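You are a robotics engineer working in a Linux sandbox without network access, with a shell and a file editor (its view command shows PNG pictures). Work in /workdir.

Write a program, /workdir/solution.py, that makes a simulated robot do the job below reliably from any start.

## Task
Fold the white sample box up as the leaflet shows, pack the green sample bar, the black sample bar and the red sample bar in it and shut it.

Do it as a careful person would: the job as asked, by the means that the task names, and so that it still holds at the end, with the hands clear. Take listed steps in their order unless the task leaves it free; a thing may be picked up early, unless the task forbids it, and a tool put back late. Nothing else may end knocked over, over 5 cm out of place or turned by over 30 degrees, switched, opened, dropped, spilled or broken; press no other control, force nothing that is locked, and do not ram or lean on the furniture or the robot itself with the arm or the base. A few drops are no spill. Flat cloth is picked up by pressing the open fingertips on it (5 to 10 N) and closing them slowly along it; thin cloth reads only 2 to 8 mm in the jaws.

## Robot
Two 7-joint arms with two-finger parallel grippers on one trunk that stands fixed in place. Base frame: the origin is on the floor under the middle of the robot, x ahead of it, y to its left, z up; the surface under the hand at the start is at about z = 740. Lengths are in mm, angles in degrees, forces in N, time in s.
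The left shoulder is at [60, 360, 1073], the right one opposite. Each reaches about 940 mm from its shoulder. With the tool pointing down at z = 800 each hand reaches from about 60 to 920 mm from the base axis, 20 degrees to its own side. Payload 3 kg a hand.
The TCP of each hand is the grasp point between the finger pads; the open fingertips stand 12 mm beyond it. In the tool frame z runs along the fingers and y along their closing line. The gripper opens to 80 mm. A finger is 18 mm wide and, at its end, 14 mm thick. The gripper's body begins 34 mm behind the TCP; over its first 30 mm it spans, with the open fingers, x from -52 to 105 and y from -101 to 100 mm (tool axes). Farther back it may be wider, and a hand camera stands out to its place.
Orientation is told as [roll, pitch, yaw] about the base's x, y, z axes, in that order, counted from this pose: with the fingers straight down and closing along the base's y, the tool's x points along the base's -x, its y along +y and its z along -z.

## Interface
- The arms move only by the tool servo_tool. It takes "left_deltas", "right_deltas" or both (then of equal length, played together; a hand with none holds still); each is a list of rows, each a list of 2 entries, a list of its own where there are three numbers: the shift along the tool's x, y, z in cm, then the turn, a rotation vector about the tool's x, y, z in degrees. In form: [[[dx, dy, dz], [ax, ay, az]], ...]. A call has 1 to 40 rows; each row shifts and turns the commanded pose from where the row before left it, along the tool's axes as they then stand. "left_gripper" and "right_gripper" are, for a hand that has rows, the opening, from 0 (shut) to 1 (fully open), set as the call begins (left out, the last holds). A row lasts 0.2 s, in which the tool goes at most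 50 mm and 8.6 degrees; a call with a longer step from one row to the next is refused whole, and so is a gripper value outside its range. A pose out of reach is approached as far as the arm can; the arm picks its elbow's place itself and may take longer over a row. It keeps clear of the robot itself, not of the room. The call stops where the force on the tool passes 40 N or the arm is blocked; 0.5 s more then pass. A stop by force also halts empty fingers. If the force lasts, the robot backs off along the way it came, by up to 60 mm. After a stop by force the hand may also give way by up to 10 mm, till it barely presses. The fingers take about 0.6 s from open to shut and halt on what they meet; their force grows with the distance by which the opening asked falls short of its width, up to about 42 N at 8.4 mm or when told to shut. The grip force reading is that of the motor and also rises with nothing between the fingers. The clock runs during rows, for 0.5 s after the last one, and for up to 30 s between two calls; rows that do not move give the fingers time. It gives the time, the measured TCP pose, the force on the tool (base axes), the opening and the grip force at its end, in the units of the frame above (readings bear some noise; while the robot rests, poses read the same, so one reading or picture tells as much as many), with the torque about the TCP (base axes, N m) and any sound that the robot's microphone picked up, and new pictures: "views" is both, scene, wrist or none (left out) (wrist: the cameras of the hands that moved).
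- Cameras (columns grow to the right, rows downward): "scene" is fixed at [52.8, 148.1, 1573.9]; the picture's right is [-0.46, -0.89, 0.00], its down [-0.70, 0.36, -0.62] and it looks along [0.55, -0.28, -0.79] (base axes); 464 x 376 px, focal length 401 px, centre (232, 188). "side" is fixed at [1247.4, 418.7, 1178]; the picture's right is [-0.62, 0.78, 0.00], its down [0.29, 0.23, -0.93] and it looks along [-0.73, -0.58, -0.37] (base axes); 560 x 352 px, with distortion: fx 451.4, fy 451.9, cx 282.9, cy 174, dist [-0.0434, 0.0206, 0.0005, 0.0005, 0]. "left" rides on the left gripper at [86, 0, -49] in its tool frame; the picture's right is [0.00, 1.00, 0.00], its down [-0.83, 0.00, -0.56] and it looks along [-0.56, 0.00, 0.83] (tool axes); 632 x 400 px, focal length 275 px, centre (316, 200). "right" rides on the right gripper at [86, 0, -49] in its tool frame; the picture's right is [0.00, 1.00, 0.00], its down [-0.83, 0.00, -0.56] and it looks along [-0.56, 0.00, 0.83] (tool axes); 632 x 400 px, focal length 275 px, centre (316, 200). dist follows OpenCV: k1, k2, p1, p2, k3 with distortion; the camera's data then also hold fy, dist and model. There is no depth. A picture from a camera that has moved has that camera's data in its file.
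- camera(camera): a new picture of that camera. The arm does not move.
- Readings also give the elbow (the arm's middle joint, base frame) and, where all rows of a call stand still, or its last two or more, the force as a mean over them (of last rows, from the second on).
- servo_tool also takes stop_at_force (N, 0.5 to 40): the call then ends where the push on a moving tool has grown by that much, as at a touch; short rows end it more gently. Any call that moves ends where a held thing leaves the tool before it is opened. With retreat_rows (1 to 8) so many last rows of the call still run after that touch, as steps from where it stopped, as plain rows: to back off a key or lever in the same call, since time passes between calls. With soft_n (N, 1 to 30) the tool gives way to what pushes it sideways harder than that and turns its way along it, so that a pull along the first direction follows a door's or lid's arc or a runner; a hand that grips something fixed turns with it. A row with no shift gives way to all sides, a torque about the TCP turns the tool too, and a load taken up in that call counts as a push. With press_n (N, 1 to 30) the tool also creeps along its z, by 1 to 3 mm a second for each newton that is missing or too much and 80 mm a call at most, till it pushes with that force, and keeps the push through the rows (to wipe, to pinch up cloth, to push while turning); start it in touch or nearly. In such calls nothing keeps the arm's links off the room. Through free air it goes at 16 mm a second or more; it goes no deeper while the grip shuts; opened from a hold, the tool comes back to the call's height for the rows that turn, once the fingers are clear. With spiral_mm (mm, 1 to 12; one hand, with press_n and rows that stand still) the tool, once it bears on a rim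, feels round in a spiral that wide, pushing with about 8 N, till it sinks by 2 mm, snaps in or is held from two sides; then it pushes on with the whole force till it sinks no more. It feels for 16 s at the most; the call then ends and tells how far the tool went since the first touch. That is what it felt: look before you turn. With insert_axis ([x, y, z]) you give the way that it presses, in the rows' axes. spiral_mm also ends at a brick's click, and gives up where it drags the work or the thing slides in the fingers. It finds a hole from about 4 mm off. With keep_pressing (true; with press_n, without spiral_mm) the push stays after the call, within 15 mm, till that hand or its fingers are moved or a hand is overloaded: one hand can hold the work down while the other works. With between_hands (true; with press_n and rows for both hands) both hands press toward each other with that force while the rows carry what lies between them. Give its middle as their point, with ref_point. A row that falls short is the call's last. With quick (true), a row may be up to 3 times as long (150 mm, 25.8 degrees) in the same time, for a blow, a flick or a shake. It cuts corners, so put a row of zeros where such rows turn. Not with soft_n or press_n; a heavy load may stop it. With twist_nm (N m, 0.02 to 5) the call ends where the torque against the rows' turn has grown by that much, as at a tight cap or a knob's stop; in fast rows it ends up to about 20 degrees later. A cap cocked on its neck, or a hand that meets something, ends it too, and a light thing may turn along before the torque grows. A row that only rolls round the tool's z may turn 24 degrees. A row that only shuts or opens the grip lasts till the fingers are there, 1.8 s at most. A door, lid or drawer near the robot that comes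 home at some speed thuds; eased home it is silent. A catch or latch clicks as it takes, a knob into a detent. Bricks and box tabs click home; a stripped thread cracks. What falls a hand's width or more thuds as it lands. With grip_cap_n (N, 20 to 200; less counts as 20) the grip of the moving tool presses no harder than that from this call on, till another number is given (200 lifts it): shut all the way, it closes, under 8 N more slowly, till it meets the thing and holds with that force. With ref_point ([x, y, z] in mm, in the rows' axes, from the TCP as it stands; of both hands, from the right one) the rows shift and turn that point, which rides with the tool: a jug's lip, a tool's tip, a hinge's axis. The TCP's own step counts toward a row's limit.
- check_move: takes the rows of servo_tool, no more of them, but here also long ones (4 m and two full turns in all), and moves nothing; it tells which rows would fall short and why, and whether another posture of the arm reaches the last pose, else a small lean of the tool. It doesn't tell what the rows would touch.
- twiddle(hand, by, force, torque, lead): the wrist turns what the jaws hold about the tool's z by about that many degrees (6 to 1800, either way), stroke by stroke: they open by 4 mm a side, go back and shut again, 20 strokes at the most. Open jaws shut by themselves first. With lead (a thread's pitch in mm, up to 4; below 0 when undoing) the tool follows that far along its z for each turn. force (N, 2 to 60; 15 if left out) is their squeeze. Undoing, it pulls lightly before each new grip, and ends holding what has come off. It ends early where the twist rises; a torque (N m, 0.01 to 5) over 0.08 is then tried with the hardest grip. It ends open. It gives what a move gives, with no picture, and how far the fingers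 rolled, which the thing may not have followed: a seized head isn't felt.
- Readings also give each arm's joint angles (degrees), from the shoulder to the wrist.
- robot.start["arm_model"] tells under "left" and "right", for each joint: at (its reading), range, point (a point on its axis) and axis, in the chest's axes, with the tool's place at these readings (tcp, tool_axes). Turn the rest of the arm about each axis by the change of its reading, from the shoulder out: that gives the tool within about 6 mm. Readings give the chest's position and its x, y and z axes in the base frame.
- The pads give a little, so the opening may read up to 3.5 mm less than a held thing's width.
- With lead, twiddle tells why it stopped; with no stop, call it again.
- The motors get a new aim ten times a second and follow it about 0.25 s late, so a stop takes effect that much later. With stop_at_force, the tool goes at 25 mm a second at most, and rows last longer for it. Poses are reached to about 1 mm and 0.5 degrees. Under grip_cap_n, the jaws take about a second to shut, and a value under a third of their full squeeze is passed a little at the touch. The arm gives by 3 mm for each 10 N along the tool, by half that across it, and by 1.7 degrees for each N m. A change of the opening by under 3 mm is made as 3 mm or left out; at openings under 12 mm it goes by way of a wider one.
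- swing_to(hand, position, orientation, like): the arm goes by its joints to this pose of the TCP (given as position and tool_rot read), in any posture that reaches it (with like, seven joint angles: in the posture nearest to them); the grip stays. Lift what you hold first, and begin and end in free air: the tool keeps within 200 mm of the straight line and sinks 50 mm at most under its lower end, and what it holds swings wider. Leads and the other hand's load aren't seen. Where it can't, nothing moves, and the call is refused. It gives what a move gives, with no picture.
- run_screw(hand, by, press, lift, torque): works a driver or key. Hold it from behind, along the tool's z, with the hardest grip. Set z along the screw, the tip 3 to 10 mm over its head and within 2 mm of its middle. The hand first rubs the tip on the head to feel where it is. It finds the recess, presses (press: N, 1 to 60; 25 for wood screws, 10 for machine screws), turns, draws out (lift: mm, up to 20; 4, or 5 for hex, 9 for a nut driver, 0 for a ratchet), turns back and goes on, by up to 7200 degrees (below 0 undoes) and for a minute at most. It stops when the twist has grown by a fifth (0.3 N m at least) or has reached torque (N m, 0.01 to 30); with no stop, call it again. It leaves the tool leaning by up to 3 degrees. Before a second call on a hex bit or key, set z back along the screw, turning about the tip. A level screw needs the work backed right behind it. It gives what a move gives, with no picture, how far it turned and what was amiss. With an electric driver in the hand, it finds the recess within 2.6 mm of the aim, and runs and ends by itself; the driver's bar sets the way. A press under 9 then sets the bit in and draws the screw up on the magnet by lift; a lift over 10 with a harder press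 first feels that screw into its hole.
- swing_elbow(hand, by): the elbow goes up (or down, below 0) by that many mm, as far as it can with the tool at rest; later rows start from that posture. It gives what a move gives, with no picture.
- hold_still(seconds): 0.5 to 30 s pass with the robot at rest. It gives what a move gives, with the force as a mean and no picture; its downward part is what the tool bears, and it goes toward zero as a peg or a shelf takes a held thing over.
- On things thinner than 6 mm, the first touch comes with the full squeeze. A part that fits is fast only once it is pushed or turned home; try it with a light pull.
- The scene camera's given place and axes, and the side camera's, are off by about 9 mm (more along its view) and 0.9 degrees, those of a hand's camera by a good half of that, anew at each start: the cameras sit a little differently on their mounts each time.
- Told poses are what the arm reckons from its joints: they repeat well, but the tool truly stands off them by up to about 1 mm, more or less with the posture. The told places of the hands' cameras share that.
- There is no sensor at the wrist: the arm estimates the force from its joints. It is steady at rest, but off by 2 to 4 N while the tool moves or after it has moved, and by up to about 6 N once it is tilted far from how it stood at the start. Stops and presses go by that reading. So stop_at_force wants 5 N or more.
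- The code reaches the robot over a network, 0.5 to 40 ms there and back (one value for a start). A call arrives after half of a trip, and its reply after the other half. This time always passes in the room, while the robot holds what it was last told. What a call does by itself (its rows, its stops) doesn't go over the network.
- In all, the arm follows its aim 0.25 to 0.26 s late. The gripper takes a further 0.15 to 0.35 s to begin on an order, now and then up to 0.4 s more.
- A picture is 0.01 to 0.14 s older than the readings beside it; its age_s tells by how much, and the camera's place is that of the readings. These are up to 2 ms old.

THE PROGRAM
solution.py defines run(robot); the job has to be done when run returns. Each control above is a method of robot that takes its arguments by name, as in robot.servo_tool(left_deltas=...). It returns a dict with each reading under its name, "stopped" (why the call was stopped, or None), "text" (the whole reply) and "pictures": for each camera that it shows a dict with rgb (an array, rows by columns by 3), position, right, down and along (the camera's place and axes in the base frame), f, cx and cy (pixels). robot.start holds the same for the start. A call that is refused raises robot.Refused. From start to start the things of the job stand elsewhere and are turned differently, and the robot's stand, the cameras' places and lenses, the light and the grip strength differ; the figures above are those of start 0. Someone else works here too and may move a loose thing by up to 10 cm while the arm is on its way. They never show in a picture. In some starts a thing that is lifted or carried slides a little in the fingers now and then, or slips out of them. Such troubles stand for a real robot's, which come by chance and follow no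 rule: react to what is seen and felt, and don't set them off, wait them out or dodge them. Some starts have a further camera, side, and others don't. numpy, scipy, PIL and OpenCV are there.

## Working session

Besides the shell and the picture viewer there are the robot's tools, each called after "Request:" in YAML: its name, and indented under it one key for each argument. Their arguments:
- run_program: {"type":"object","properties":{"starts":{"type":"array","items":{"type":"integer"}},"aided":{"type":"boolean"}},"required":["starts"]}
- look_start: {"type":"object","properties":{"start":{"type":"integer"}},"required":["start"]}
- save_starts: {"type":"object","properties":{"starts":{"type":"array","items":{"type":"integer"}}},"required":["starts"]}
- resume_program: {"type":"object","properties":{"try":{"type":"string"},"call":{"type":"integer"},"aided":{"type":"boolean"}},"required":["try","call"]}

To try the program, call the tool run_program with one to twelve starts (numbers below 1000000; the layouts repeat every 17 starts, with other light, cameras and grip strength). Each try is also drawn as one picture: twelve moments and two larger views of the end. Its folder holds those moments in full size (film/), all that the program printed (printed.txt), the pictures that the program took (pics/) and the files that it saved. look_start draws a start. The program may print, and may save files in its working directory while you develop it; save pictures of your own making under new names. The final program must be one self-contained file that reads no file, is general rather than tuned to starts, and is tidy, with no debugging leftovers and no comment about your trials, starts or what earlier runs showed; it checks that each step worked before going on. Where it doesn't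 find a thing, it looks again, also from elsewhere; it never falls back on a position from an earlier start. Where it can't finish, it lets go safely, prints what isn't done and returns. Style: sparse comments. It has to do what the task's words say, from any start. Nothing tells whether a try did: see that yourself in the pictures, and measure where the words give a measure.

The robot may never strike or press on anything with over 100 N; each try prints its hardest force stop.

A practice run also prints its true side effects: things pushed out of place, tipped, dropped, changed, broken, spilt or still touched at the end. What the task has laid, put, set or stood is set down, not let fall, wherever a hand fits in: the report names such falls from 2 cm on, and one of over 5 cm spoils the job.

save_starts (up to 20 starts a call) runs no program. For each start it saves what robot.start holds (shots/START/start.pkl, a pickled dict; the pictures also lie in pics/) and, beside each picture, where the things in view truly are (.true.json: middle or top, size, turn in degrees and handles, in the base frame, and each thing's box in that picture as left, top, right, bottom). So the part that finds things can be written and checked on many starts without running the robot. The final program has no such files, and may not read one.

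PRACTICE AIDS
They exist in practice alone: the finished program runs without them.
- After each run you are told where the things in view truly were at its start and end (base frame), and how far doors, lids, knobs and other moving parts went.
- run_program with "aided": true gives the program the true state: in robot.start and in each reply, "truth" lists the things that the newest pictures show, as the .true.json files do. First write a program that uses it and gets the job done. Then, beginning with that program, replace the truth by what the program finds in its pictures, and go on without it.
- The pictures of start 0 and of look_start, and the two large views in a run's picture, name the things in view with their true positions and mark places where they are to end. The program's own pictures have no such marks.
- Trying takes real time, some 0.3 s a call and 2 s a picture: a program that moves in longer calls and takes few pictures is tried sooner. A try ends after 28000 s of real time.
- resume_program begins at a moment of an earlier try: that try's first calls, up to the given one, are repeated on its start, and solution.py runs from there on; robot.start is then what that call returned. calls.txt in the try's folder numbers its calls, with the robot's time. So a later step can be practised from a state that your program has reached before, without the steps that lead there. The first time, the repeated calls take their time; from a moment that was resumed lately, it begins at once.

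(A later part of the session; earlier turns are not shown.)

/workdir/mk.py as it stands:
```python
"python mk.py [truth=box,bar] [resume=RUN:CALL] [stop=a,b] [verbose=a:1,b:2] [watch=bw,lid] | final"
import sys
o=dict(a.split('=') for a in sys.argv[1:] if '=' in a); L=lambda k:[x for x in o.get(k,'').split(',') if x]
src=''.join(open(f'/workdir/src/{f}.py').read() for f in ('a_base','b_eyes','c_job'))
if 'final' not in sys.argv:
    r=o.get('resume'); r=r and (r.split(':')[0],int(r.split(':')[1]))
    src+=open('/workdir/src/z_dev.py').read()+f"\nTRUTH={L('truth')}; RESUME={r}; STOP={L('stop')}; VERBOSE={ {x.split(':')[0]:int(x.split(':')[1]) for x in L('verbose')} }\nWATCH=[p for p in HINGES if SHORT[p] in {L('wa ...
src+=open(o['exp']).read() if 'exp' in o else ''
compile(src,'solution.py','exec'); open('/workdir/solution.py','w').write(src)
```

```bash
cd /workdir && sed -n 380,730p src/c_job.py
```

```text
        """Left hand astride the front wall; y picks the point across the fingertips."""
        return self.box.pose((u, 24, z), ry(tilt) @ sideways(1, lean), (0, y, 12))

    def is_rolled(self):
        return self.angle['front'] > 76  # only its tabs keep the wall from springing back

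    def is_locked(self):
        return self.is_rolled() and self.arms.clicks >= (2 if self.attempt < 3 else 1)

    def fold_front(self):
        arms, at = self.arms, self.at_front
        self.mishaps = [{'front': 45, 'top': 50, 'inner': inner} for inner in (20, 60)] + [{'front': 30}]
        if self.is_rolled():
            arms.go(1, at(73.5, 100), at(73.5, 58), grip=40, step=30)
            arms.go(1, at(73.5, 8), guard=15)
        else:
            arms.clicks = 0
            edge = folded(self.angle)[list(PANELS).index('inner'), :, 1].mean(0)[::2] - (BASE_U, CARD / 2)
            if bearing(edge) < 65:
                self.lift_front(edge)
            else:
                self.right_front()
            for z, tilt, width in ((35, 25, 40), (33, 15, 36), (31, 5, 33), (27, 0, 28), (18, 0, 26), (8, 0, 26)):
                arms.go(1, at(78.5, z, tilt, width / 2), grip=width, rest=3, guard=25)
            for tilt, width, grip in ((0, 22, 16), (6, 19, 10), (6, 15, 6), (0, 11, 4)):
                arms.go(1, at(78.5, 8, tilt, width / 2), grip=grip, rest=6, guard=25)
        self.angle.update(LOCKED)
        self.seat_tabs()
        if arms.clicks >= 2:
            self.mishaps = []

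    def lift_front(self, edge):
        """Raises the wall by its free edge; the leading finger carries that over till the trailing one meets the wall."""
        arms, at = self.arms, self.at_front
        start, holder = bearing(edge) if bearing(edge) > 6 else 0, rz(-42) @ ry(-12) @ sideways(-1, 17)
        self.lift_edge(1, (BASE_U, 24), 0, np.linalg.norm(edge), sideways(1), start, (-42, -4, holder, 22))
        lift = [(cs(a), 82 - max(0, a - 25) * 0.2) for a in np.arange(start + 2, 72, 2.5)]
        arms.go(1, *[at(BASE_U + r * c, CARD / 2 + r * s - 2 * c, 0, -14) for (c, s), r in lift])
        arms.go(1, at(86, 70, 5, -33), grip=38, rest=3)
        arms.go(1, *[at(*key, -33) for key in ((65, 70, 15), (50, 66, 22), (38, 59, 25), (31, 54, 25))], guard=25)
        arms.go(1, at(79, 35, 35, 22), grip=44, rest=3, guard=25)
        arms.go(-1, self.box.pose((-50, -12, 25), holder), self.box.pose((-100, -120, 110), holder))

    def right_front(self):
        """Stands a half rolled wall up from outside, with all of it between the open fingers."""
        def pose(a, gap=0, width=80):
            (c, s), off = cs(a), 3 + gap
            return self.at_front(BASE_U + 36 * c + off * s, max(CARD / 2 + 36 * s - off * c, 21),
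                                 np.interp(a, (60, 90), (35, 43)), width / 2, 13)

        arms, start = self.arms, min(self.angle['front'], 80)
        entry = pose(start, 9)
        self.hold_down(-1, -165, -20, sideways(-1, 6), 18, shifted(entry, 90 * UP))
        arms.go(1, shifted(entry, 55 * UP + self.box.axes @ vec(15, 0, 0)), grip=80, rest=3)
        arms.go(1, entry, guard=12)
        arms.go(1, *[pose(a) for a in np.linspace(start, 90, 12)], guard=25)
        for width in (68, 56, 44):
            arms.go(1, pose(90, 0, width), grip=width, rest=3, guard=25)
        arms.go(1, self.at_front(79, 35, 35, 22), rest=1, guard=25)

    def seat_tabs(self):
        """The left hand rocks the squeezed double wall to start the tabs in their slots; the right presses them home."""
        def above(v, z):
            return self.box.pose((64, v, z), ry(5) @ sideways(-1, 39))

        arms, at = self.arms, self.at_front
        if arms.grip(1, 0) > 12:
            arms.go(1, at(73.5, 12), grip=28, rest=3)
            arms.grip(1, 0, 6)
        if not 7 < arms.read(1, 'grip_width') < 14:
            raise Blocked('the double wall is not between the fingers')
        aside = self.box.axes @ vec(0, min(-140 - self.box.local(arms.tip(-1))[1], 0), 0)
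        arms.go(-1, arms.raised(-1, 20), shifted(arms.raised(-1, 30), aside), self.stand_by(-1), grip=0)
        arms.straighten(-1, self.stand_by(-1))
        arms.go(-1, above(-120, 110), above(-70, 73))
        arms.go(-1, above(-70, 60), guard=15)
        arms.go(1, at(73.5, 2), at(73.5, 2, -10), step=2, rest=2)
        arms.lean({-1: -UP}, 14, 8, 22)
        arms.go(1, at(73.5, 8, -10), grip=20, rest=4)
        arms.go(1, at(73.5, 14), grip=70, rest=3)
        if arms.clicks < 2:
            arms.lean({-1: -UP}, 18, 2, 14)
        arms.go(1, at(73.5, 100, lean=10), step=25)
        arms.go(-1, above(-70, 68), above(-80, 110), step=20)

    # The lid

    def on_wing(self, s, back, lid, v, depth, lean, tilt=0):
        """Shut fingers with the inner edge of their tips at v, `depth` inside the lid's plane."""
        u, z = on_lid(back, lid, 108, depth)
        return self.box.pose((u, s * v, z), ry(tilt) @ sideways(s, lean), (-9, 0, 12))

    def behind_wing(self, s, back, lid, v, lean, out=0):
        """Fingertips against the outside of a wing that flares from the lid."""
        c, n = cs(min(self.angle['wing', s], 62))
        depth = ((v - LID_V) * n - CARD / 2) / c - 14 * cs(back + lid)[1]
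        return self.on_wing(s, back, lid, v + out, depth, lean)

    def raise_back(self):
        arms, start = self.arms, max(self.angle['back'] - 8, 0)
        entry = self.behind_wing(1, start, 0, 106, 40, 35)
        arms.go(1, shifted(entry, 130 * UP), grip=0)
        held = self.pinch_front(-1, -55, 20)
        arms.go(1, entry, step=25)
        keys = (start, 0, 106, 40), (start + 20, 0, 103, 40), (60, 3, 102, 38), (92, 12, 102, 35)
        arms.go(1, *[self.behind_wing(1, *key) for key in [keys[0]] + ramp(*keys, n=8)], step=10, rest=2)
        arms.wait(5)
        away = self.behind_wing(1, 35, 0, 102, 38, 45)
        arms.go(1, *[self.behind_wing(1, *key) for key in ramp(keys[-1], (35, 0, 102, 38), n=10)], away,
                shifted(away, 130 * UP))
        self.unpinch(-1, held)
        self.angle['back'] = 48

    def is_shut(self):
        return self.angle['back'] > 82 and self.angle['lid'] > 85 and min(self.angle['wing', s] for s in HANDS) > 60

    def shut(self):
        if self.angle['back'] < 78 or self.angle['lid'] < 60:
            self.lower_lid()
        else:
            self.press_lid()

    def lower_lid(self):
        """Takes the lid by its wings, squeezes them square and leads them in between the sides."""
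        arms, back, lid = self.arms, self.angle['back'] - 8, self.angle['lid']
        entry = {s: self.behind_wing(s, back, lid, 104, 38, 38) for s in HANDS}
        arms.move({s: [shifted(entry[s], 90 * UP), entry[s]] for s in HANDS}, grip=0, step=25)
        keys = (back, lid, 104, 38), (90, 10, 107, 30)
        arms.move({s: [self.behind_wing(s, *key) for key in [keys[0]] + ramp(*keys, n=16)] for s in HANDS}, step=10)
        arms.move({s: [self.on_wing(s, 90, 10, 94, 2, 30)] for s in HANDS}, step=3)
        squeeze = arms.lean({s: self.box.axes @ vec(0, -s, 0) for s in HANDS}, 8, 2, 12)
        if squeeze is None:
            raise Blocked('the lid is not between the fingers')
        keys = ramp((10, 0), (35, 22), (55, 30), (76, 30))
        arms.move({s: [self.on_wing(s, 90, a, 94 - squeeze, 2, 30, tilt) for a, tilt in keys] for s in HANDS}, rest=2)
        away = {s: self.on_wing(s, 90, 76, 118, 2, 30, 30) for s in HANDS}
        arms.move({s: [away[s]] for s in HANDS}, step=5)
        arms.move({s: [shifted(away[s], 110 * UP)] for s in HANDS}, step=25)
        self.angle.update(back=90, lid=76)
        self.angle.update({('wing', s): 88 for s in HANDS})

    def press_lid(self):
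        arms, h = self.arms, 1 if self.box.xy[1] > 0 else -1
        u, z = on_lid(self.angle['back'], self.angle['lid'], 115, -CARD)
        arms.go(h, self.box.pose((u, 0, z + 70), rz(0)), self.box.pose((u, 0, z + 22), rz(0)), grip=0, step=30)
        arms.go(h, self.box.pose((42, 0, 39), rz(0)), feel=12)
        arms.wait(2)
        arms.go(h, arms.raised(h, 60), self.box.pose((70, 0, 54), rz(0)), step=8)
        arms.lean({h: -UP}, 28, 8, 26)  # squares the wall top
        arms.go(h, arms.raised(h, 70), step=8)
        self.angle['lid'] = 90

    # The bars

    def in_box(self, bar):
        corners = (outline(bar, BAR[:2] / 2) - self.box.xy) @ self.box.axes[:2, :2]
        return bar.level and bool((np.abs(corners) < (60, 84)).all())

    def packed(self, name):
        for key, bar in list(self.bars.items()):
            if any(picture.shows(bar) for picture in self.pictures):
                self.note_bar(self.pictures, key)
        bar = self.bars.get(name)
        if bar is None or not self.in_box(bar):
            return False
        v = self.box.local(bar.origin)[1]
        return SLOTS[name] == 0 or (v / SLOTS[name] > 0.88 and abs(wrap(bar.yaw - self.box.yaw, 180)) < 12)

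    def room_for(self, name, bar):
        """The least gap between the open fingers round a bar and the other bars and the walls."""
        tips, shanks = outline(bar, (10, 42)), outline(bar, (11, 50))
        gaps = [gap_to(tips, other, BAR[:2] / 2).min() for key, other in self.bars.items() if key != name]
        walls = gap_to(shanks, self.box, (BASE_U, BASE_V))
        return min(gaps + [-walls.max() - 3 if gap_to(bar.xy, self.box, (BASE_U, BASE_V)) < 0 else walls.min() - 8])

    def nearer_hand(self, xy):
        h = min(HANDS, key=lambda h: np.linalg.norm(xy - shoulder(h)))
        return h, np.linalg.norm(xy - shoulder(h))

    def clearance(self, pose):
        """How far the hand's body keeps from the leaflets and from what lies on the table, up to 25 mm."""
        points = pose[0] + HAND @ pose[1].T
        gaps = [25, points[:, 2].min() - TABLE - 10]
        for leaflet in self.leaflets:
            x, y, z = (leaflet.local(points) @ rx(-60)).T
            gaps.append(np.linalg.norm(np.maximum([np.abs(x) - 211, -y - 302, z], 0), axis=0).min())
        return min(gaps)

    def grasp(self, h, bar):
        """The hand's turn, in the bar's frame, for gripping it across its width."""
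        yaw = -h * bar.yaw + h * bearing(bar.xy - shoulder(h))
        turns = [(rz(half), wrap(yaw + half - 70) + 70) for half in (0, 180)]
        return max(((turn, self.clearance(bar.pose((0, 0, 6), turn)) - abs(at - 110) / 40) for turn, at in turns if -75 < at < 212),
                   key=lambda option: option[1])

    def pack(self, name):
        if name not in self.bars:
            for x in (660, 540, 740):
                self.scan_bars(x)
                if name in self.bars:
                    return
            raise Blocked('the bar is not to be seen')
        bar = self.bars[name]
        h, distance = self.nearer_hand(bar.xy)
        outer = [self.box.local(self.bars[key].origin)[1] for key in SLOTS if SLOTS[key] and key in self.bars]
        near_box = gap_to(bar.xy, self.box, (BASE_U, BASE_V)) < 0
        if SLOTS[name] == 0 and len(outer) == 2 and min(map(abs, outer)) < 56 and not near_box:
            self.spread(h, np.mean(outer))
        elif bar.level and (distance > REACH or name in self.crowded or self.room_for(name, bar) < 2
                            or self.grasp(h, bar)[1] < 12):
            self.slide_bar(h, name)
        else:
            self.carry_bar(h, name)

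    def stand_by(self, h):
        return Frame(*self.box.xy).pose((-30, 250 * h, 330), sideways(h))

    def hover(self, h, name, pose):
        """Moves over a bar and looks again, as it may have been moved. Returns the bar and the picture."""
        arms, before = self.arms, self.bars[name]
        arms.move({h: [arms.raised(h, 200), shifted(pose, 70 * UP), pose], -h: [self.stand_by(-h)]}, rest=1)
        picture = self.eyes.picture(h)
        if self.note_bar([picture], name) is None:
            self.bars[name] = before
            arms.go(h, max((shifted(pose, 60 * UP + y * pose[1][:, 1]) for y in (-40, 40)), key=self.clearance), rest=1)
            picture = self.eyes.picture(h)
            if self.note_bar([picture], name) is None:
                raise Blocked('the bar is no longer there')
        bar = self.bars[name]
        if np.linalg.norm(bar.xy - before.xy) > 12 or abs(wrap(bar.yaw - before.yaw)) > 12:
            raise Blocked('the bar has moved')
        return bar, picture

    def slide_bar(self, h, name):
        """Draws a bar to a spot where it can be gripped, with a fingertip on its top."""
        def pose(xy, z, twist=0, lean=0):
            d = xy - shoulder(h)
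            tilt = np.interp(np.linalg.norm(d), (755, 875, 910), (0, 35, 52))
            turn = rz(bearing(d)) @ rx(-lean) @ ry(-tilt) @ rz(h * (twist - 180))
            return ROOM.pose((*xy, z + corner_drop(turn)), turn)

        def drawn_back(*how):
            touch = pose(bar.xy, top, *how)
            return shifted(touch, touch[1] @ vec(-15, 0, -115))

        def stance(poses):
            return max(grid((0, -25, 25, 50, 75), (0, 10, 20)),
                       key=lambda how: min(map(self.clearance, poses(*how))) - np.abs(how) @ (0.03, 0.2))

        arms, bar = self.arms, self.bars[name]
        top = bar.z + BAR[2]
        arms.grip(h, 0, 0)
        bar, picture = self.hover(h, name, drawn_back(*stance(lambda *how: [drawn_back(*how)])))
        by = self.free_spot(name, bar, picture) - bar.xy
        way = bar.xy + by * np.linspace(0, 1, int(np.linalg.norm(by) / 8) + 2)[:, None]
        how = stance(lambda *how: [pose(xy, top, *how) for xy in way])
        arms.go(h, pose(way[0], top + 100, *how), pose(way[0], top + 30, *how), step=25)
        arms.go(h, pose(way[0], top + 8, *how), guard=12)
        if not arms.go(h, pose(way[0], top - 8, *how), step=1.2, feel=6):
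            raise Blocked('no bar under the finger')
        z = arms.aim[h][0][2] - pose(way[0], 0, *how)[0][2] - 3
        self.bars[name] = Bar(*(bar.xy + by), bar.yaw, bar.z)
        self.crowded.discard(name)
        arms.go(h, *[pose(xy, z, *how) for xy in way], rest=1)

    def free_spot(self, name, bar, picture):
        """The nearest spot within reach that has room for the hand and a clear way to it."""
        others = [other for key, other in self.bars.items() if key != name]
        inside = gap_to(bar.xy, self.box, (BASE_U, BASE_V)) < 0
        clutter = (1 - picture.wood) * ~picture.cover([bar.world(HALO)]) * (not inside)
        best, least = None, np.inf
        for by in grid(range(-220, 61, 10), range(-120, 121, 10)):
            there = Bar(*(bar.xy + by), bar.yaw, bar.z)
            h, distance = self.nearer_hand(there.xy)
            if distance > REACH - 18 or np.linalg.norm(by) < (35 if name in self.crowded else 10):
                continue
            way = np.vstack([outline(bar, BAR[:2] / 2 + 2) + by * t for t in np.linspace(0.2, 1, 5)])
            swept = np.vstack([way, outline(there, (10, 42))])
            rub = (sum(max(0, 2 - gap_to(way, other, BAR[:2] / 2).min()) for other in others)
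                   + picture.pick(clutter, picture.project(np.c_[swept, np.full(len(swept), TABLE + 4)])).sum() / 2
                   + max(0, way[:, 1].max() + 5 - self.left_edge) * (not inside))
            tight = max(0, 8 - self.room_for(name, there)) + max(0, 20 - self.grasp(h, there)[1])
            cost = np.linalg.norm(by) + 10 * rub + 30 * tight
            if cost < least:
                best, least = there.xy, cost
        if best is None:
            raise Stuck('the bar is out of reach')
        return best

    def spread(self, h, v):
        """Pushes the two outer bars apart by opening the fingers between them."""
        def pose(v, z):
            return self.box.pose((-3, v, z), rz(-180 * h))

        arms = self.arms
        arms.move({h: [shifted(pose(v, 200), self.box.axes @ vec(60, 0, 0)), pose(v, 30)], -h: [self.stand_by(-h)]}, grip=0)
        arms.go(h, pose(v, 8), guard=10)
        arms.go(h, pose(0, 8), step=4)
        arms.grip(h, 52, 5)
        arms.go(h, pose(0, 70), shifted(pose(0, 200), self.box.axes @ vec(60, 0, 0)), grip=44, step=25)

    def carry_bar(self, h, name):
        def over(z):
            return bar.pose((0, 0, z), turn)

        def slot(z):
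            return self.box.pose((-3, SLOTS[name], z), rz(-180 * h))

        arms, bar = self.arms, self.bars[name]
        turn, _ = self.grasp(h, bar)
        arms.grip(h, 54, 0)
        bar, _ = self.hover(h, name, over(110))
        arms.go(h, over(55))
        self.crowded.add(name)
        arms.go(h, over(6), guard=12)
        self.crowded.discard(name)
        if not 34 < arms.grip(h, 0, 5) < 44:
            raise Blocked('the bar is not between the fingers')
        del self.bars[name]
        high = 60 if bar.level else 85
        lifted = shifted(over(6), UP * (high - 6 - bar.z))
        try:
            arms.go(h, lifted, slot(high), slot(32), step=25, carry=True)
            if not arms.go(h, slot(15), feel=7, carry=True):
                arms.go(h, slot(5), step=1.2, feel=7, carry=True)
            if arms.tip(h)[2] > TABLE + 20:
                raise Blocked('something lies in the bar\'s place')
        except Blocked:
            if 34 < arms.read(h, 'grip_width') < 44 and arms.grip(h, 0) > 34:
                arms.go(h, arms.raised(h, high), lifted, shifted(over(6), 20 * UP), step=20)
                arms.go(h, over(2), feel=7)
            raise
        arms.grip(h, 47)
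        self.bars[name] = Bar(*slot(0)[0][:2], self.box.yaw, CARD)
        arms.go(h, slot(70), shifted(slot(200), self.box.axes @ vec(60, 0, 0)), grip=47, step=25)


def run(robot):
    job = Job(robot)
    try:
        job.work()
        print('The box is folded, packed and shut.')
    except (Stuck, Blocked, robot.Refused) as why:
        job.let_go()
        print(f'Not done: {job.doing} and what follows it ({why}).')
```

```bash
cd /workdir && cat src/z_dev.py && cat lg.sh odd.sh le.py wt.py && python mk.py resume=067_start33:219 && ls runs | tail -12
```

```text
# ---- dev shim
import pickle, time, copy, builtins
def print(*a):
    t=' '.join(map(str,a)); open('log.txt','a').write(t+'\n')
    if t.startswith(('DONE','NOT DONE')): builtins.print(t[:150])
NAMES={'front':'front wall','top':'wall top','inner':'inner wall','back':'back wall','lid':'lid','flap':'lid flap'}
SHORT={'front':'fw','top':'wt','inner':'iw','back':'bw','lid':'lid','flap':'lf'}
for s_,n_,c_ in ((1,'right','+'),(-1,'left','-')):
    NAMES.update({('side',s_):n_+' side',('wing',s_):n_+' lid wing',('ear',s_,1):n_+' front ear',('ear',s_,-1):n_+' back ear'})
    SHORT.update({('side',s_):'s'+c_,('wing',s_):'w'+c_,('ear',s_,1):'fe'+c_,('ear',s_,-1):'be'+c_})
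np.set_printoptions(precision=0,suppress=True,linewidth=200)
def truebox(T,old=None):
    b=T.get('white sample box')
    if b is None: return old
    c=np.array(b['centre'][:2]); d=[]
    for a,z in (('right side','left side'),('right front ear','left front ear'),('right back ear','left back ear')):
        a,z=(T.get('white sample box '+k) for k in (a,z))
        if a and z and abs(a['now']-z['now'])<20: d.append(np.array(a['pivot'][:2])-z['pivot'][:2])
    y0=wrap(b['yaw']-90,180); yaw=bearing(np.sum(d,0))-90 if d else y0
    return Frame(*c,np.clip(yaw,y0-.5,y0+.5))
class Spy:
    def __init__(s,robot,n=0):
        s.r=robot; s.start=robot.start; s.Refused=robot.Refused; s.n=n; s.T={}; s.all={}; s.shots=[]; s.t=0; s.verbose=False
    def __getattr__(s,name):
        f=getattr(s.r,name)
        def g(**k):
            s.n+=1; r=f(**k); s.t=r.get('time',s.t)
            if name=='camera':
                new={t['name']:t for t in r.get('truth',[])}; s.T.update(new); s.all.update(new); s.shots.append((s.n,k['camera']))
            else:
                s.T={}
                if r.get('stopped') and not (s.job.doing.startswith('packing') and 'as was asked' in r['stopped']): print('   !',s.n,r['stopped'][:70])
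                if 'out of reach' in r.get('text',''): print('   ?',s.n,[l[:300] for l in r['text'].splitlines() if 'out of reach' in l])
                if 'passed its limit' in (r.get('stopped') or ''):
                    for h in HANDS: print('     ',HANDS[h],np.array(r[HANDS[h]+'_position']),np.array(r[HANDS[h]+'_joint angles']),np.array(r[HANDS[h]+'_ft_force']),np.array(r[HANDS[h]+'_moment'])*10)
                    for c in ('scene','side'):
                        if c in s.start['pictures'] or s.verbose:
                            try: s.n+=1; s.r.camera(camera=c)
                            except s.Refused: s.n-=1
                if s.job.box is not None:
                    b=s.job.box; import traceback
                    w=[x for x in traceback.extract_stack()[:-1] if x.name not in('go','move','servo','grip','wait','<lambda>','lean','g')][-1]
                    o=''
                    for h in HANDS:
                        if 1:
                            R=Rotation.from_euler('xyz',r[HANDS[h]+'_tool_rot'],degrees=True).as_matrix()@DOWN
                            o+=f" {HANDS[h][0].upper()}{b.local(r[HANDS[h]+'_position']+R@TIP)} F{np.array(r[HANDS[h]+'_ft_force'])@b.axes} g{r[HANDS[h]+'_grip_width']:.0f}"
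                    if s.verbose>1:
                        q=s.r.camera(camera='scene'); s.n+=1; T={t['name']:t for t in q.get('truth',[])}
                        o+=' '+' '.join(f"{SHORT[p]}={T['white sample box '+NAMES[p]]['now']:.0f}" for p in WATCH if 'white sample box '+NAMES[p] in T)
                        if 'white sample box' in T: o+=f" box{b.local(T['white sample box']['centre'])[:2]}"
                    print('     >',s.n,w.name,' '.join(o.split()),*[l for l in r['text'].splitlines() if 'heard' in l])
                    open('joints.txt','a').write(repr((s.n,w.name,[list(map(float,r[HANDS[h]+'_joint angles'])) for h in HANDS]))+'\n')
            return r
        return g
def run(robot):
    state=None
    if RESUME: state=[l for l in pickle.load(open(f'/workdir/runs/{RESUME[0]}/looks.pkl','rb')) if l['call']<=RESUME[1]][-1]
    spy=Spy(robot,RESUME[1] if RESUME else 0); job=spy.job=Job(spy); job.doing='survey'; job.attempt=0; E=job.eyes; looks=[]; last={}
    true_angle=dict.fromkeys(HINGES,0.0)
    KEEP=('box','angle','seen','bars','left_edge','near_edge','locked','leaflets')
    def truth_box(pictures,box,angle,*a):
        angle=angle[0] if isinstance(angle,list) else angle
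        return truebox(spy.T,box),{p:float(spy.T.get('white sample box '+NAMES[p],{'now':angle[p]})['now']) for p in HINGES}
    def truth_bar(pictures,name,*a,**k):
        t=spy.T.get(name+' sample bar')
        if t is None: print('   no truth for',name); t=spy.all.get(name+' sample bar')
        return t and Bar(*t['centre'][:2],a[1].yaw+wrap(t['yaw']+90-a[1].yaw,180),t['foot_top_z'][0]-TABLE)
    if 'box' in TRUTH: E.read_box=truth_box
    if 'bar' in TRUTH: E.find_bar=truth_bar
    elif 'truth' in robot.start:
        fb=E.find_bar
        def find_bar(pictures,name,*a,**k):
            b=fb(pictures,name,*a,**k); t=spy.T.get(name+' sample bar')
            if t:
                e=None if b is None else np.r_[b.xy-t['centre'][:2],b.z+TABLE-t['foot_top_z'][0],wrap(b.yaw-t['yaw']-90,180)]
                if (e is not None and np.abs(e).max()>5) or (e is None and (len(pictures)==1 or t['centre'][0]<job.box.xy[0]+170)): print('   bar error',spy.n,name,e,t['centre'],t['tilt'])
            return b
        E.find_bar=find_bar
    look=job.look
    def look2(**k):
        before=dict(box=(*job.box.xy,job.box.yaw),angle=dict(job.angle)); t0=time.process_time(); look(**k); cpu=time.process_time()-t0
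        tb,ta=truth_box(None,job.box,job.angle) if spy.T else (job.box,job.angle)
        ch=' '.join(f'{SHORT[p]}={ta[p]:.0f}' for p in HINGES if abs(ta[p]-last.get(p,0))>=3)
        for p in HINGES:
            if abs(ta[p]-last.get(p,0))>=3: last[p]=ta[p]
        err=' '.join(f'{SHORT[p]}{job.angle[p]-ta[p]:+.0f}' for p in HINGES if abs(job.angle[p]-ta[p])>(8 if p not in ('top','inner') else 25))
        e=np.r_[job.box.xy-tb.xy,job.box.yaw-tb.yaw]
        if np.abs(e*[1,1,2]).max()>2.4: err+=f' box{e}'
        print(spy.n,f'{spy.t:.0f}s',job.doing.split(' ',1)[-1][-14:],job.attempt,f'({tb.xy[0]:.0f},{tb.xy[1]:.0f},{tb.yaw:.0f})',ch,'ERR '+err if err else '',f'cpu{cpu:.0f}' if cpu>20 else '')
        looks.append(dict(call=spy.n,shots=spy.shots[-len(job.pictures):],before=before,truth=dict(spy.T),doing=job.doing,cams={h:dict(copy.deepcopy(vars(c))) for h,c in E.cameras.items()},clicks=job.arms.clicks,
            state={k:dump(getattr(job,k,None)) for k in KEEP}))
        pickle.dump(looks,open('looks.pkl','wb'))
    def dump(x):
        if isinstance(x,Bar): return ('B',*x.values)
        if isinstance(x,Frame): return ('F',*x.xy,x.yaw,x.z)
        if isinstance(x,dict): return {k:dump(v) for k,v in x.items()}
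        return [dump(v) for v in x] if isinstance(x,list) else x
    def undump(x):
        if isinstance(x,tuple): return (Frame if x[0]=='F' else Bar)(*x[1:])
        if isinstance(x,dict): return {k:undump(v) for k,v in x.items()}
        return [undump(v) for v in x] if isinstance(x,list) else x
    job.look=look2
    pic=E.picture; shots=[]
    def picture(h):
        p=pic(h); shots.append((spy.n,h,job.doing,{k:v for k,v in spy.T.items() if 'bar' in k or 'leaflet' in k or k=='white sample box'})); pickle.dump(shots,open('shots.pkl','wb')); return p
    E.picture=picture
    fl=E.find_leaflets
    def find_leaflets(P):
        L=fl(P); l=spy.all.get('sample box leaflet'); l=l and Frame(*l['centre'][:2],l['yaw']+180); (len(L)<2 or l is None or np.linalg.norm(L[0].world((211,0,0))[:2]-l.world((211,96.5,0))[:2])>8) and print('   leaflets',[x.world((211,0,0))[:2] for x in L],l and (l.world((211,96.5,0))[:2],round(wrap(l.yaw)))); return L
    E.find_leaflets=find_leaflets
    step=job.step
    def step2(name,*a,**k):
        if any(x in name for x in STOP): raise Stuck('dev stop')
        spy.verbose=max([v for x,v in VERBOSE.items() if x in name],default=0); step(name,*a,**k)
    job.step=step2
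    if state:
        for k,v in state['state'].items(): setattr(job,k,undump(v))
        for h in HANDS: vars(E.cameras[h]).update(state['cams'][h])
        job.arms.clicks=state['clicks']; job.survey=lambda:None
        if 'front' in state['doing'] and not job.locked: job.mishaps=[{'front': 45, 'top': 50, 'inner': i} for i in (20, 60)]
    try: experiment(job,spy) if 'experiment' in globals() else job.work(); print('DONE',round(spy.t))
    except (Stuck,Blocked,robot.Refused) as why: job.let_go(); print('NOT DONE',job.doing,why)
    except Exception as why:
        import traceback; print(traceback.format_exc()[-900:]); print('NOT DONE crash',repr(why))
#!/bin/bash
# lg.sh RUN [from to] : summary, or call lines
for d in /workdir/runs/$1*; do echo "== $(basename $d)"
if [ -z "$2" ]; then grep -v '^     >' $d/log.txt | cut -c1-170; else awk -v a=$2 -v b=$3 '$1==">" && $2>=a && $2<=b' $d/log.txt | cut -c7-170; fi; done
#!/bin/bash
# odd.sh RUN : anomalies only
for d in /workdir/runs/$1*; do echo "== $(basename $d)"
grep -v '^     >' $d/log.txt | awk '/^[0-9]+ [0-9]+s /{ if ($0 ~ /ERR|cpu/ || ($0 !~ / bar |the lid/ && $0 ~ / [2-9] \(/) || $0 ~ / bar [4-9] \(|the lid [3-9] \(/) print; next} {print}' | cut -c1-150; done
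import sys,glob,re,collections
S=collections.defaultdict(list)
for d in sorted(sum([glob.glob(f'runs/{r}_*') for r in sys.argv[1:]],[])):
    rows=[]
    for l in open(d+'/log.txt'):
        m=re.match(r'\s+> (\d+) lift_edge L\[(.*?)\] F\[(.*?)\] g\d+ R\[(.*?)\] F\[(.*?)\]',l)
        if m: rows.append([[float(x) for x in m[k].split()] for k in range(2,6)])
        m=re.match(r'\d+ \d+s (.*?) (\d+) \((.*?)\)(.*)',l)
        if m and rows:
            k=0 if rows[0][0][2]>30 else 2; z=[int(r[k][2]) for r in rows]
            if len(z)>4 and m[2]=='1':
                got=re.findall(r'(?:s[+-]|w[+-]|lf|fw)=(\d+)',m[4]); ok=got and int(got[0])>38
                S[m[1][-5:]+'LR'[k//2]].append(f"{z[2]}{z[3]}{z[-1]}".replace('-','m')+('' if ok else '!'))
            rows=[]
for k,v in S.items(): print(k,' '.join(sorted(v)))
import pickle,glob,sys
for d in sorted(sum([glob.glob(f'runs/{r}_*') for r in sys.argv[1:]],[])):
    L=pickle.load(open(d+'/looks.pkl','rb')); o=[]; last=None
    for l in L:
        t=l['truth'].get('white sample box wall top')
        if t and t['now']>60 and (last is None or abs(t['now']-last)>.35): last=t['now']; o.append(f"{l['doing'].split()[-1 if 'bar' not in l['doing'] else -2]}={last:.1f}")
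    print(d[5:],' '.join(o))
065_start29
065_start30
066_start24
067_start23
067_start25
067_start33
067_start35
067_start37
067_start38
067_start39
067_start44
068_start33
```

Request:
resume_program:
  try: "067_start33"
  call: 219
  aided: true

```text
start 33: the program ran to its end; ended at 921 s after 209 calls; force stops 0; side effects: none; picture: runs/069_start33/film.png
truly, at the start (base frame, mm): white sample box middle [564.0, -153.0, 741.0], turned 74.0 degrees; green sample bar middle [813.0, 100.0, 749.0], turned -174.0 degrees; white sample box inside top [562.0, -153.0, 743.0], turned 74.0 degrees; black sample bar middle [791.0, -93.0, 749.0], turned -171.0 degrees; red sample bar middle [770.0, -251.0, 749.0], turned -24.0 degrees; sample box leaflet middle [617.0, -417.0, 873.0], turned 179.0 degrees; white sample box left side middle [532.0, -267.0, 741.0], turned to 0.0 degrees (shut 90.0, open 0.0); white sample box left back ear middle [438.0, -240.0, 741.0], turned to 0.0 degrees (shut 90.0, open 0.0); white sample box left front ear middle [628.0, -294.0, 741.0], turned to -0.0 degrees (shut 90.0, open 0.0); white sample box back wall middle [469.0, -127.0, 741.0], turned to -0.0 degrees (shut 90.0, open 0.0); white sample box left lid wing middle [348.0, -205.0, 741.0], turned to 0.0 degrees (shut 90.0, open 0.0); white sample box front wall middle [658.0, -180.0, 741.0], turned to -0.0 degrees (shut 90.0, open 0.0); white sample box wall top middle [682.0, -187.0, 741.0], turned to -0.0 degrees (shut 90.0, open 0.0); white sample box right side middle [596.0, -40.0, 741.0], turned to 0.0 degrees (shut 90.0, open 0.0); white sample box lid middle [380.0, -101.0, 741.0], turned to 0.0 degrees (shut 90.0, open 0.0); white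 sample box inner wall middle [706.0, -193.0, 741.0], turned to 0.0 degrees (shut 90.0, open 0.0)
truly, at the end (base frame, mm): white sample box middle [551.0, 60.0, 741.0], turned 91.0 degrees; green sample bar middle [547.0, 120.0, 752.0], turned 91.0 degrees; white sample box inside top [549.0, 60.0, 743.0], turned 91.0 degrees; black sample bar middle [550.0, -2.0, 752.0], turned -89.0 degrees; red sample bar middle [546.0, 60.0, 752.0], turned 92.0 degrees; white sample box left lid wing middle [550.0, -33.0, 765.0], turned to 87.4 degrees (shut 90.0, open 0.0); white sample box wall top middle [625.0, 61.0, 785.0], turned to 88.7 degrees (shut 90.0, open 0.0); white sample box left side middle [553.0, -37.0, 763.0], turned to 89.4 degrees (shut 90.0, open 0.0); white sample box right lid wing middle [546.0, 152.0, 765.0], turned to 87.4 degrees (shut 90.0, open 0.0); white sample box right side middle [549.0, 156.0, 763.0], turned to 89.5 degrees (shut 90.0, open 0.0); white sample box lid middle [546.0, 60.0, 781.0], turned to 92.3 degrees (shut 90.0, open 0.0); white sample box inner wall middle [621.0, 61.0, 764.0], turned to 90.3 degrees (shut 90.0, open 0.0); white sample box left back ear middle [479.0, -14.0, 763.0], turned to 89.8 degrees (shut 90.0, open 0.0); white sample box front wall middle [628.0, 61.0, 763.0], turned to 89.3 degrees (shut 90.0, open 0.0); white sample box lid flap middle [614.0, 61.0, 761.0], turned to 100.0 degrees (shut 90.0, open 0.0); white sample box right back ear middle [477.0, 130.0, 763.0], turned to 91.2 degrees (shut 90.0, open 0.0)
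truly, parts that move: white sample box left side turns from 90 (shut) to 0 (open) degrees: 0 at the start, 0 to 89.4 on the way, 89.4 at the end; white sample box left back ear turns from 90 (shut) to 0 (open) degrees: 0 at the start, 0 to 90.8 on the way, 89.8 at the end; white sample box left front ear turns from 90 (shut) to 0 (open) degrees: -0 at the start, -0 to 89.5 on the way, 89.5 at the end; white sample box back wall turns from 90 (shut) to 0 (open) degrees: -0 at the start, -0.1 to 90.7 on the way, 90.4 at the end; white sample box left lid wing turns from 90 (shut) to 0 (open) degrees: 0 at the start, 0 to 91.5 on the way, 87.4 at the end; white sample box front wall turns from 90 (shut) to 0 (open) degrees: -0 at the start, -0 to 90.6 on the way, 89.3 at the end; white sample box wall top turns from 90 (shut) to 0 (open) degrees: -0 at the start, -0 to 88.7 on the way, 88.7 at the end; white sample box right side turns from 90 (shut) to 0 (open) degrees: 0 at the start, 0 to 89.5 on the way, 89.5 at the end
DONE 921
```

```bash
cd /workdir && ./lg.sh 069 | grep -v "held thing left" && python le.py 069 && python wt.py 069
```

```text
== 069_start33
222 491s survey 0 (579,57,1) fw=89 wt=80 iw=99 s+=89 fe+=90 be+=92 s-=89 fe-=90 be-=89  
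244 544s up the flap 1 (582,63,3) lf=99  
263 586s up a wing 1 (583,64,4) w+=48  
273 606s up a wing 0 (578,57,0)   
291 643s up a wing 1 (579,56,-1) w-=45  
300 661s the back wall 0 (545,58,0)   
315 701s the back wall 1 (545,57,1) bw=40  
322 714s the back wall 1 (545,57,1)   
332 733s the green bar 1 (545,57,1)   
347 761s the green bar 2 (545,57,1)   
362 789s the black bar 1 (545,57,1)   
370 804s the red bar 1 (545,58,1)   
380 826s the red bar 2 (545,58,1)   
394 853s the red bar 3 (545,58,1)   
412 887s the lid 1 (550,60,1) bw=88 lid=76 w+=87 w-=87 ERR lf-21 
428 921s the lid 2 (551,60,1) wt=89 iw=90 lid=92 ERR lf-32 w+-9 
DONE 921
 flapR 011
 wingL m1m1m1
 wingR 011
069_start33 survey=79.7 lid=88.7
```

View /workdir/runs/069_start33/film.png

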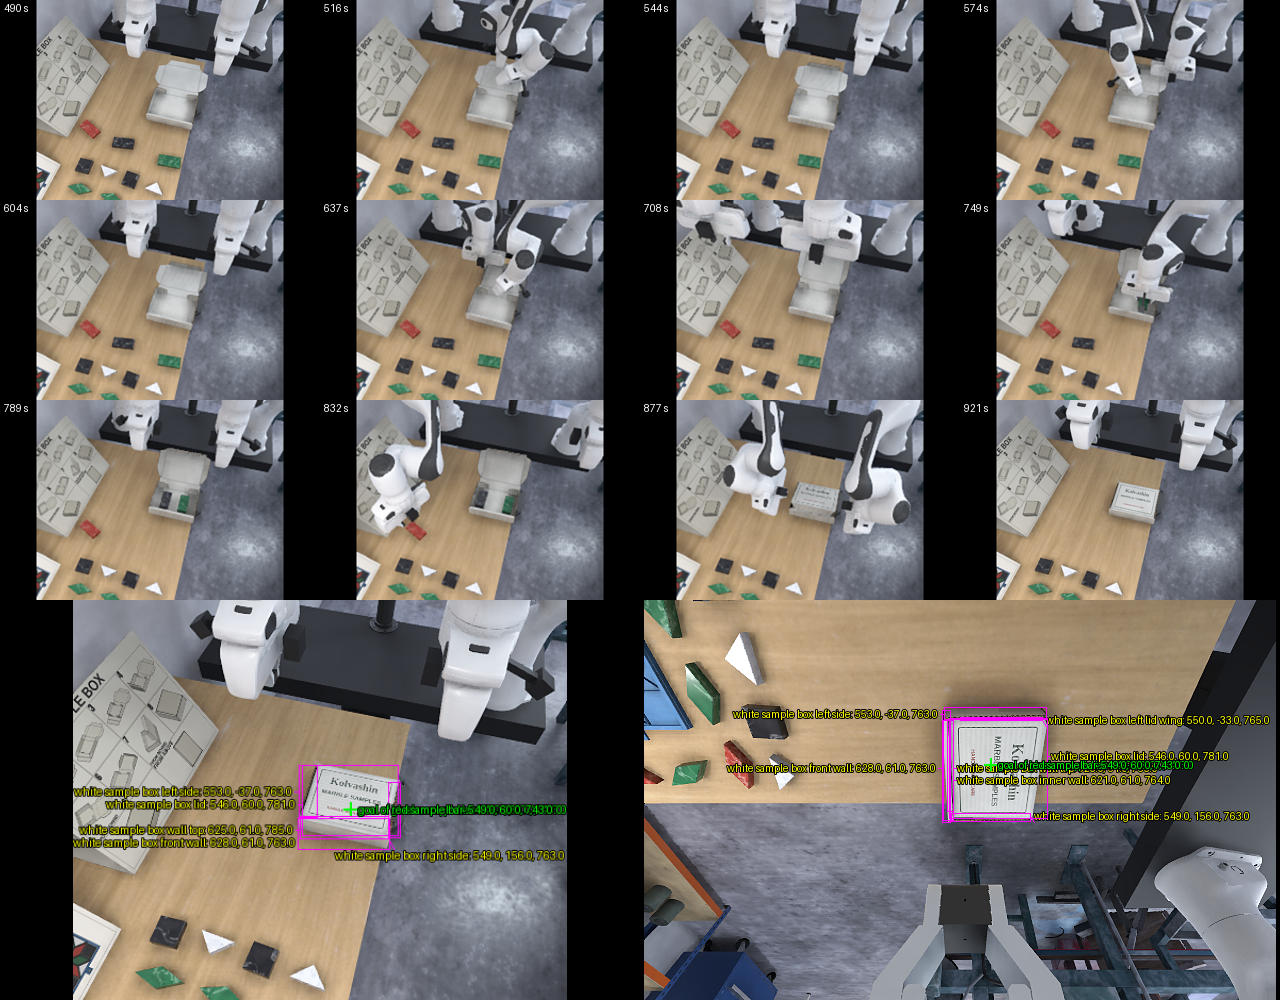

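```bash
cd /workdir && ./lg.sh 067_start33 | grep -v "held thing left" | tail -22 && python mk.py resume=067_start33:247 stop=raising
```

```text
107 241s in an ear 1 (505,55,-0) be-=78  
121 281s in an ear 1 (505,55,-0) fe+=81  
134 321s in an ear 1 (505,55,-0) fe-=81  
182 411s the front wall 1 (506,55,1) fw=89 wt=80 iw=99 s+=89 fe+=90 s-=89 fe-=90  
191 432s a back ear 0 (578,57,0)   
205 461s a back ear 1 (578,57,1) be+=92  
219 490s a back ear 1 (579,57,1) be-=89  
247 552s up the flap 1 (584,64,3) lf=9  
275 619s up the flap 2 (587,70,5)   
284 639s up the flap 2 (579,57,-0)   
folding up the flap: the edge was missed
312 682s up the flap 3 (594,65,2)   
321 698s up the flap 3 (577,58,-0)   
folding up the flap: the edge was missed
347 740s up the flap 4 (594,71,2)   
356 756s up the flap 4 (579,57,0)   
folding up the flap: the edge was missed
382 797s up the flap 5 (595,67,2)   
391 813s up the flap 5 (578,56,0)   
folding up the flap: the edge was missed
419 857s up the flap 6 (597,70,3)   
NOT DONE folding up the flap it did not work after several tries
```

Request:
resume_program:
  try: "067_start33"
  call: 247
  aided: true

```text
start 33: the program ran to its end; ended at 705 s after 74 calls; force stops 0; side effects: none; picture: runs/070_start33/film.png
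truly, at the start (base frame, mm): white sample box middle [564.0, -153.0, 741.0], turned 74.0 degrees; green sample bar middle [813.0, 100.0, 749.0], turned -174.0 degrees; white sample box inside top [562.0, -153.0, 743.0], turned 74.0 degrees; black sample bar middle [791.0, -93.0, 749.0], turned -171.0 degrees; red sample bar middle [770.0, -251.0, 749.0], turned -24.0 degrees; sample box leaflet middle [617.0, -417.0, 873.0], turned 179.0 degrees; white sample box left side middle [532.0, -267.0, 741.0], turned to 0.0 degrees (shut 90.0, open 0.0); white sample box left back ear middle [438.0, -240.0, 741.0], turned to 0.0 degrees (shut 90.0, open 0.0); white sample box left front ear middle [628.0, -294.0, 741.0], turned to -0.0 degrees (shut 90.0, open 0.0); white sample box back wall middle [469.0, -127.0, 741.0], turned to -0.0 degrees (shut 90.0, open 0.0); white sample box left lid wing middle [348.0, -205.0, 741.0], turned to 0.0 degrees (shut 90.0, open 0.0); white sample box front wall middle [658.0, -180.0, 741.0], turned to -0.0 degrees (shut 90.0, open 0.0); white sample box wall top middle [682.0, -187.0, 741.0], turned to -0.0 degrees (shut 90.0, open 0.0); white sample box right side middle [596.0, -40.0, 741.0], turned to 0.0 degrees (shut 90.0, open 0.0); white sample box lid middle [380.0, -101.0, 741.0], turned to 0.0 degrees (shut 90.0, open 0.0); white sample box inner wall middle [706.0, -193.0, 741.0], turned to 0.0 degrees (shut 90.0, open 0.0)
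truly, at the end (base frame, mm): white sample box middle [580.0, 57.0, 742.0], turned 90.0 degrees; green sample bar middle [813.0, 100.0, 749.0], turned -174.0 degrees; white sample box inside top [579.0, 57.0, 743.0], turned 90.0 degrees; black sample bar middle [791.0, -93.0, 749.0], turned -171.0 degrees; red sample bar middle [770.0, -251.0, 749.0], turned -24.0 degrees; white sample box right side middle [581.0, 154.0, 763.0], turned to 88.6 degrees (shut 90.0, open 0.0); white sample box right back ear middle [508.0, 130.0, 764.0], turned to 91.8 degrees (shut 90.0, open 0.0); white sample box left side middle [580.0, -40.0, 763.0], turned to 88.6 degrees (shut 90.0, open 0.0); white sample box left back ear middle [506.0, -16.0, 764.0], turned to 89.1 degrees (shut 90.0, open 0.0); white sample box wall top middle [654.0, 56.0, 785.0], turned to 79.7 degrees (shut 90.0, open 0.0); white sample box right lid wing middle [387.0, 160.0, 754.0], turned to 47.6 degrees (shut 90.0, open 0.0); white sample box left lid wing middle [386.0, -46.0, 753.0], turned to 45.5 degrees (shut 90.0, open 0.0); white sample box inner wall middle [650.0, 56.0, 765.0], turned to 99.1 degrees (shut 90.0, open 0.0); white sample box back wall middle [482.0, 57.0, 742.0], turned to -0.0 degrees (shut 90.0, open 0.0); white sample box front wall middle [657.0, 56.0, 763.0], turned to 89.4 degrees (shut 90.0, open 0.0); white sample box lid middle [389.0, 57.0, 741.0], turned to 0.0 degrees (shut 90.0, open 0.0)
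truly, parts that move: white sample box left side turns from 90 (shut) to 0 (open) degrees: 0 at the start, 0 to 88.7 on the way, 88.6 at the end; white sample box left back ear turns from 90 (shut) to 0 (open) degrees: 0 at the start, 0 to 89.2 on the way, 89.1 at the end; white sample box left front ear turns from 90 (shut) to 0 (open) degrees: -0 at the start, -0 to -0 on the way, -0 at the end; white sample box back wall turns from 90 (shut) to 0 (open) degrees: -0 at the start, -0.1 to -0 on the way, -0 at the end; white sample box left lid wing turns from 90 (shut) to 0 (open) degrees: 0 at the start, 0 to 90.4 on the way, 45.5 at the end; white sample box front wall turns from 90 (shut) to 0 (open) degrees: -0 at the start, -0 to 89.6 on the way, 89.4 at the end; white sample box wall top turns from 90 (shut) to 0 (open) degrees: -0 at the start, -0 to 80.3 on the way, 79.7 at the end; white sample box right side turns from 90 (shut) to 0 (open) degrees: 0 at the start, 0 to 88.7 on the way, 88.6 at the end
NOT DONE folding up a wing dev stop
```

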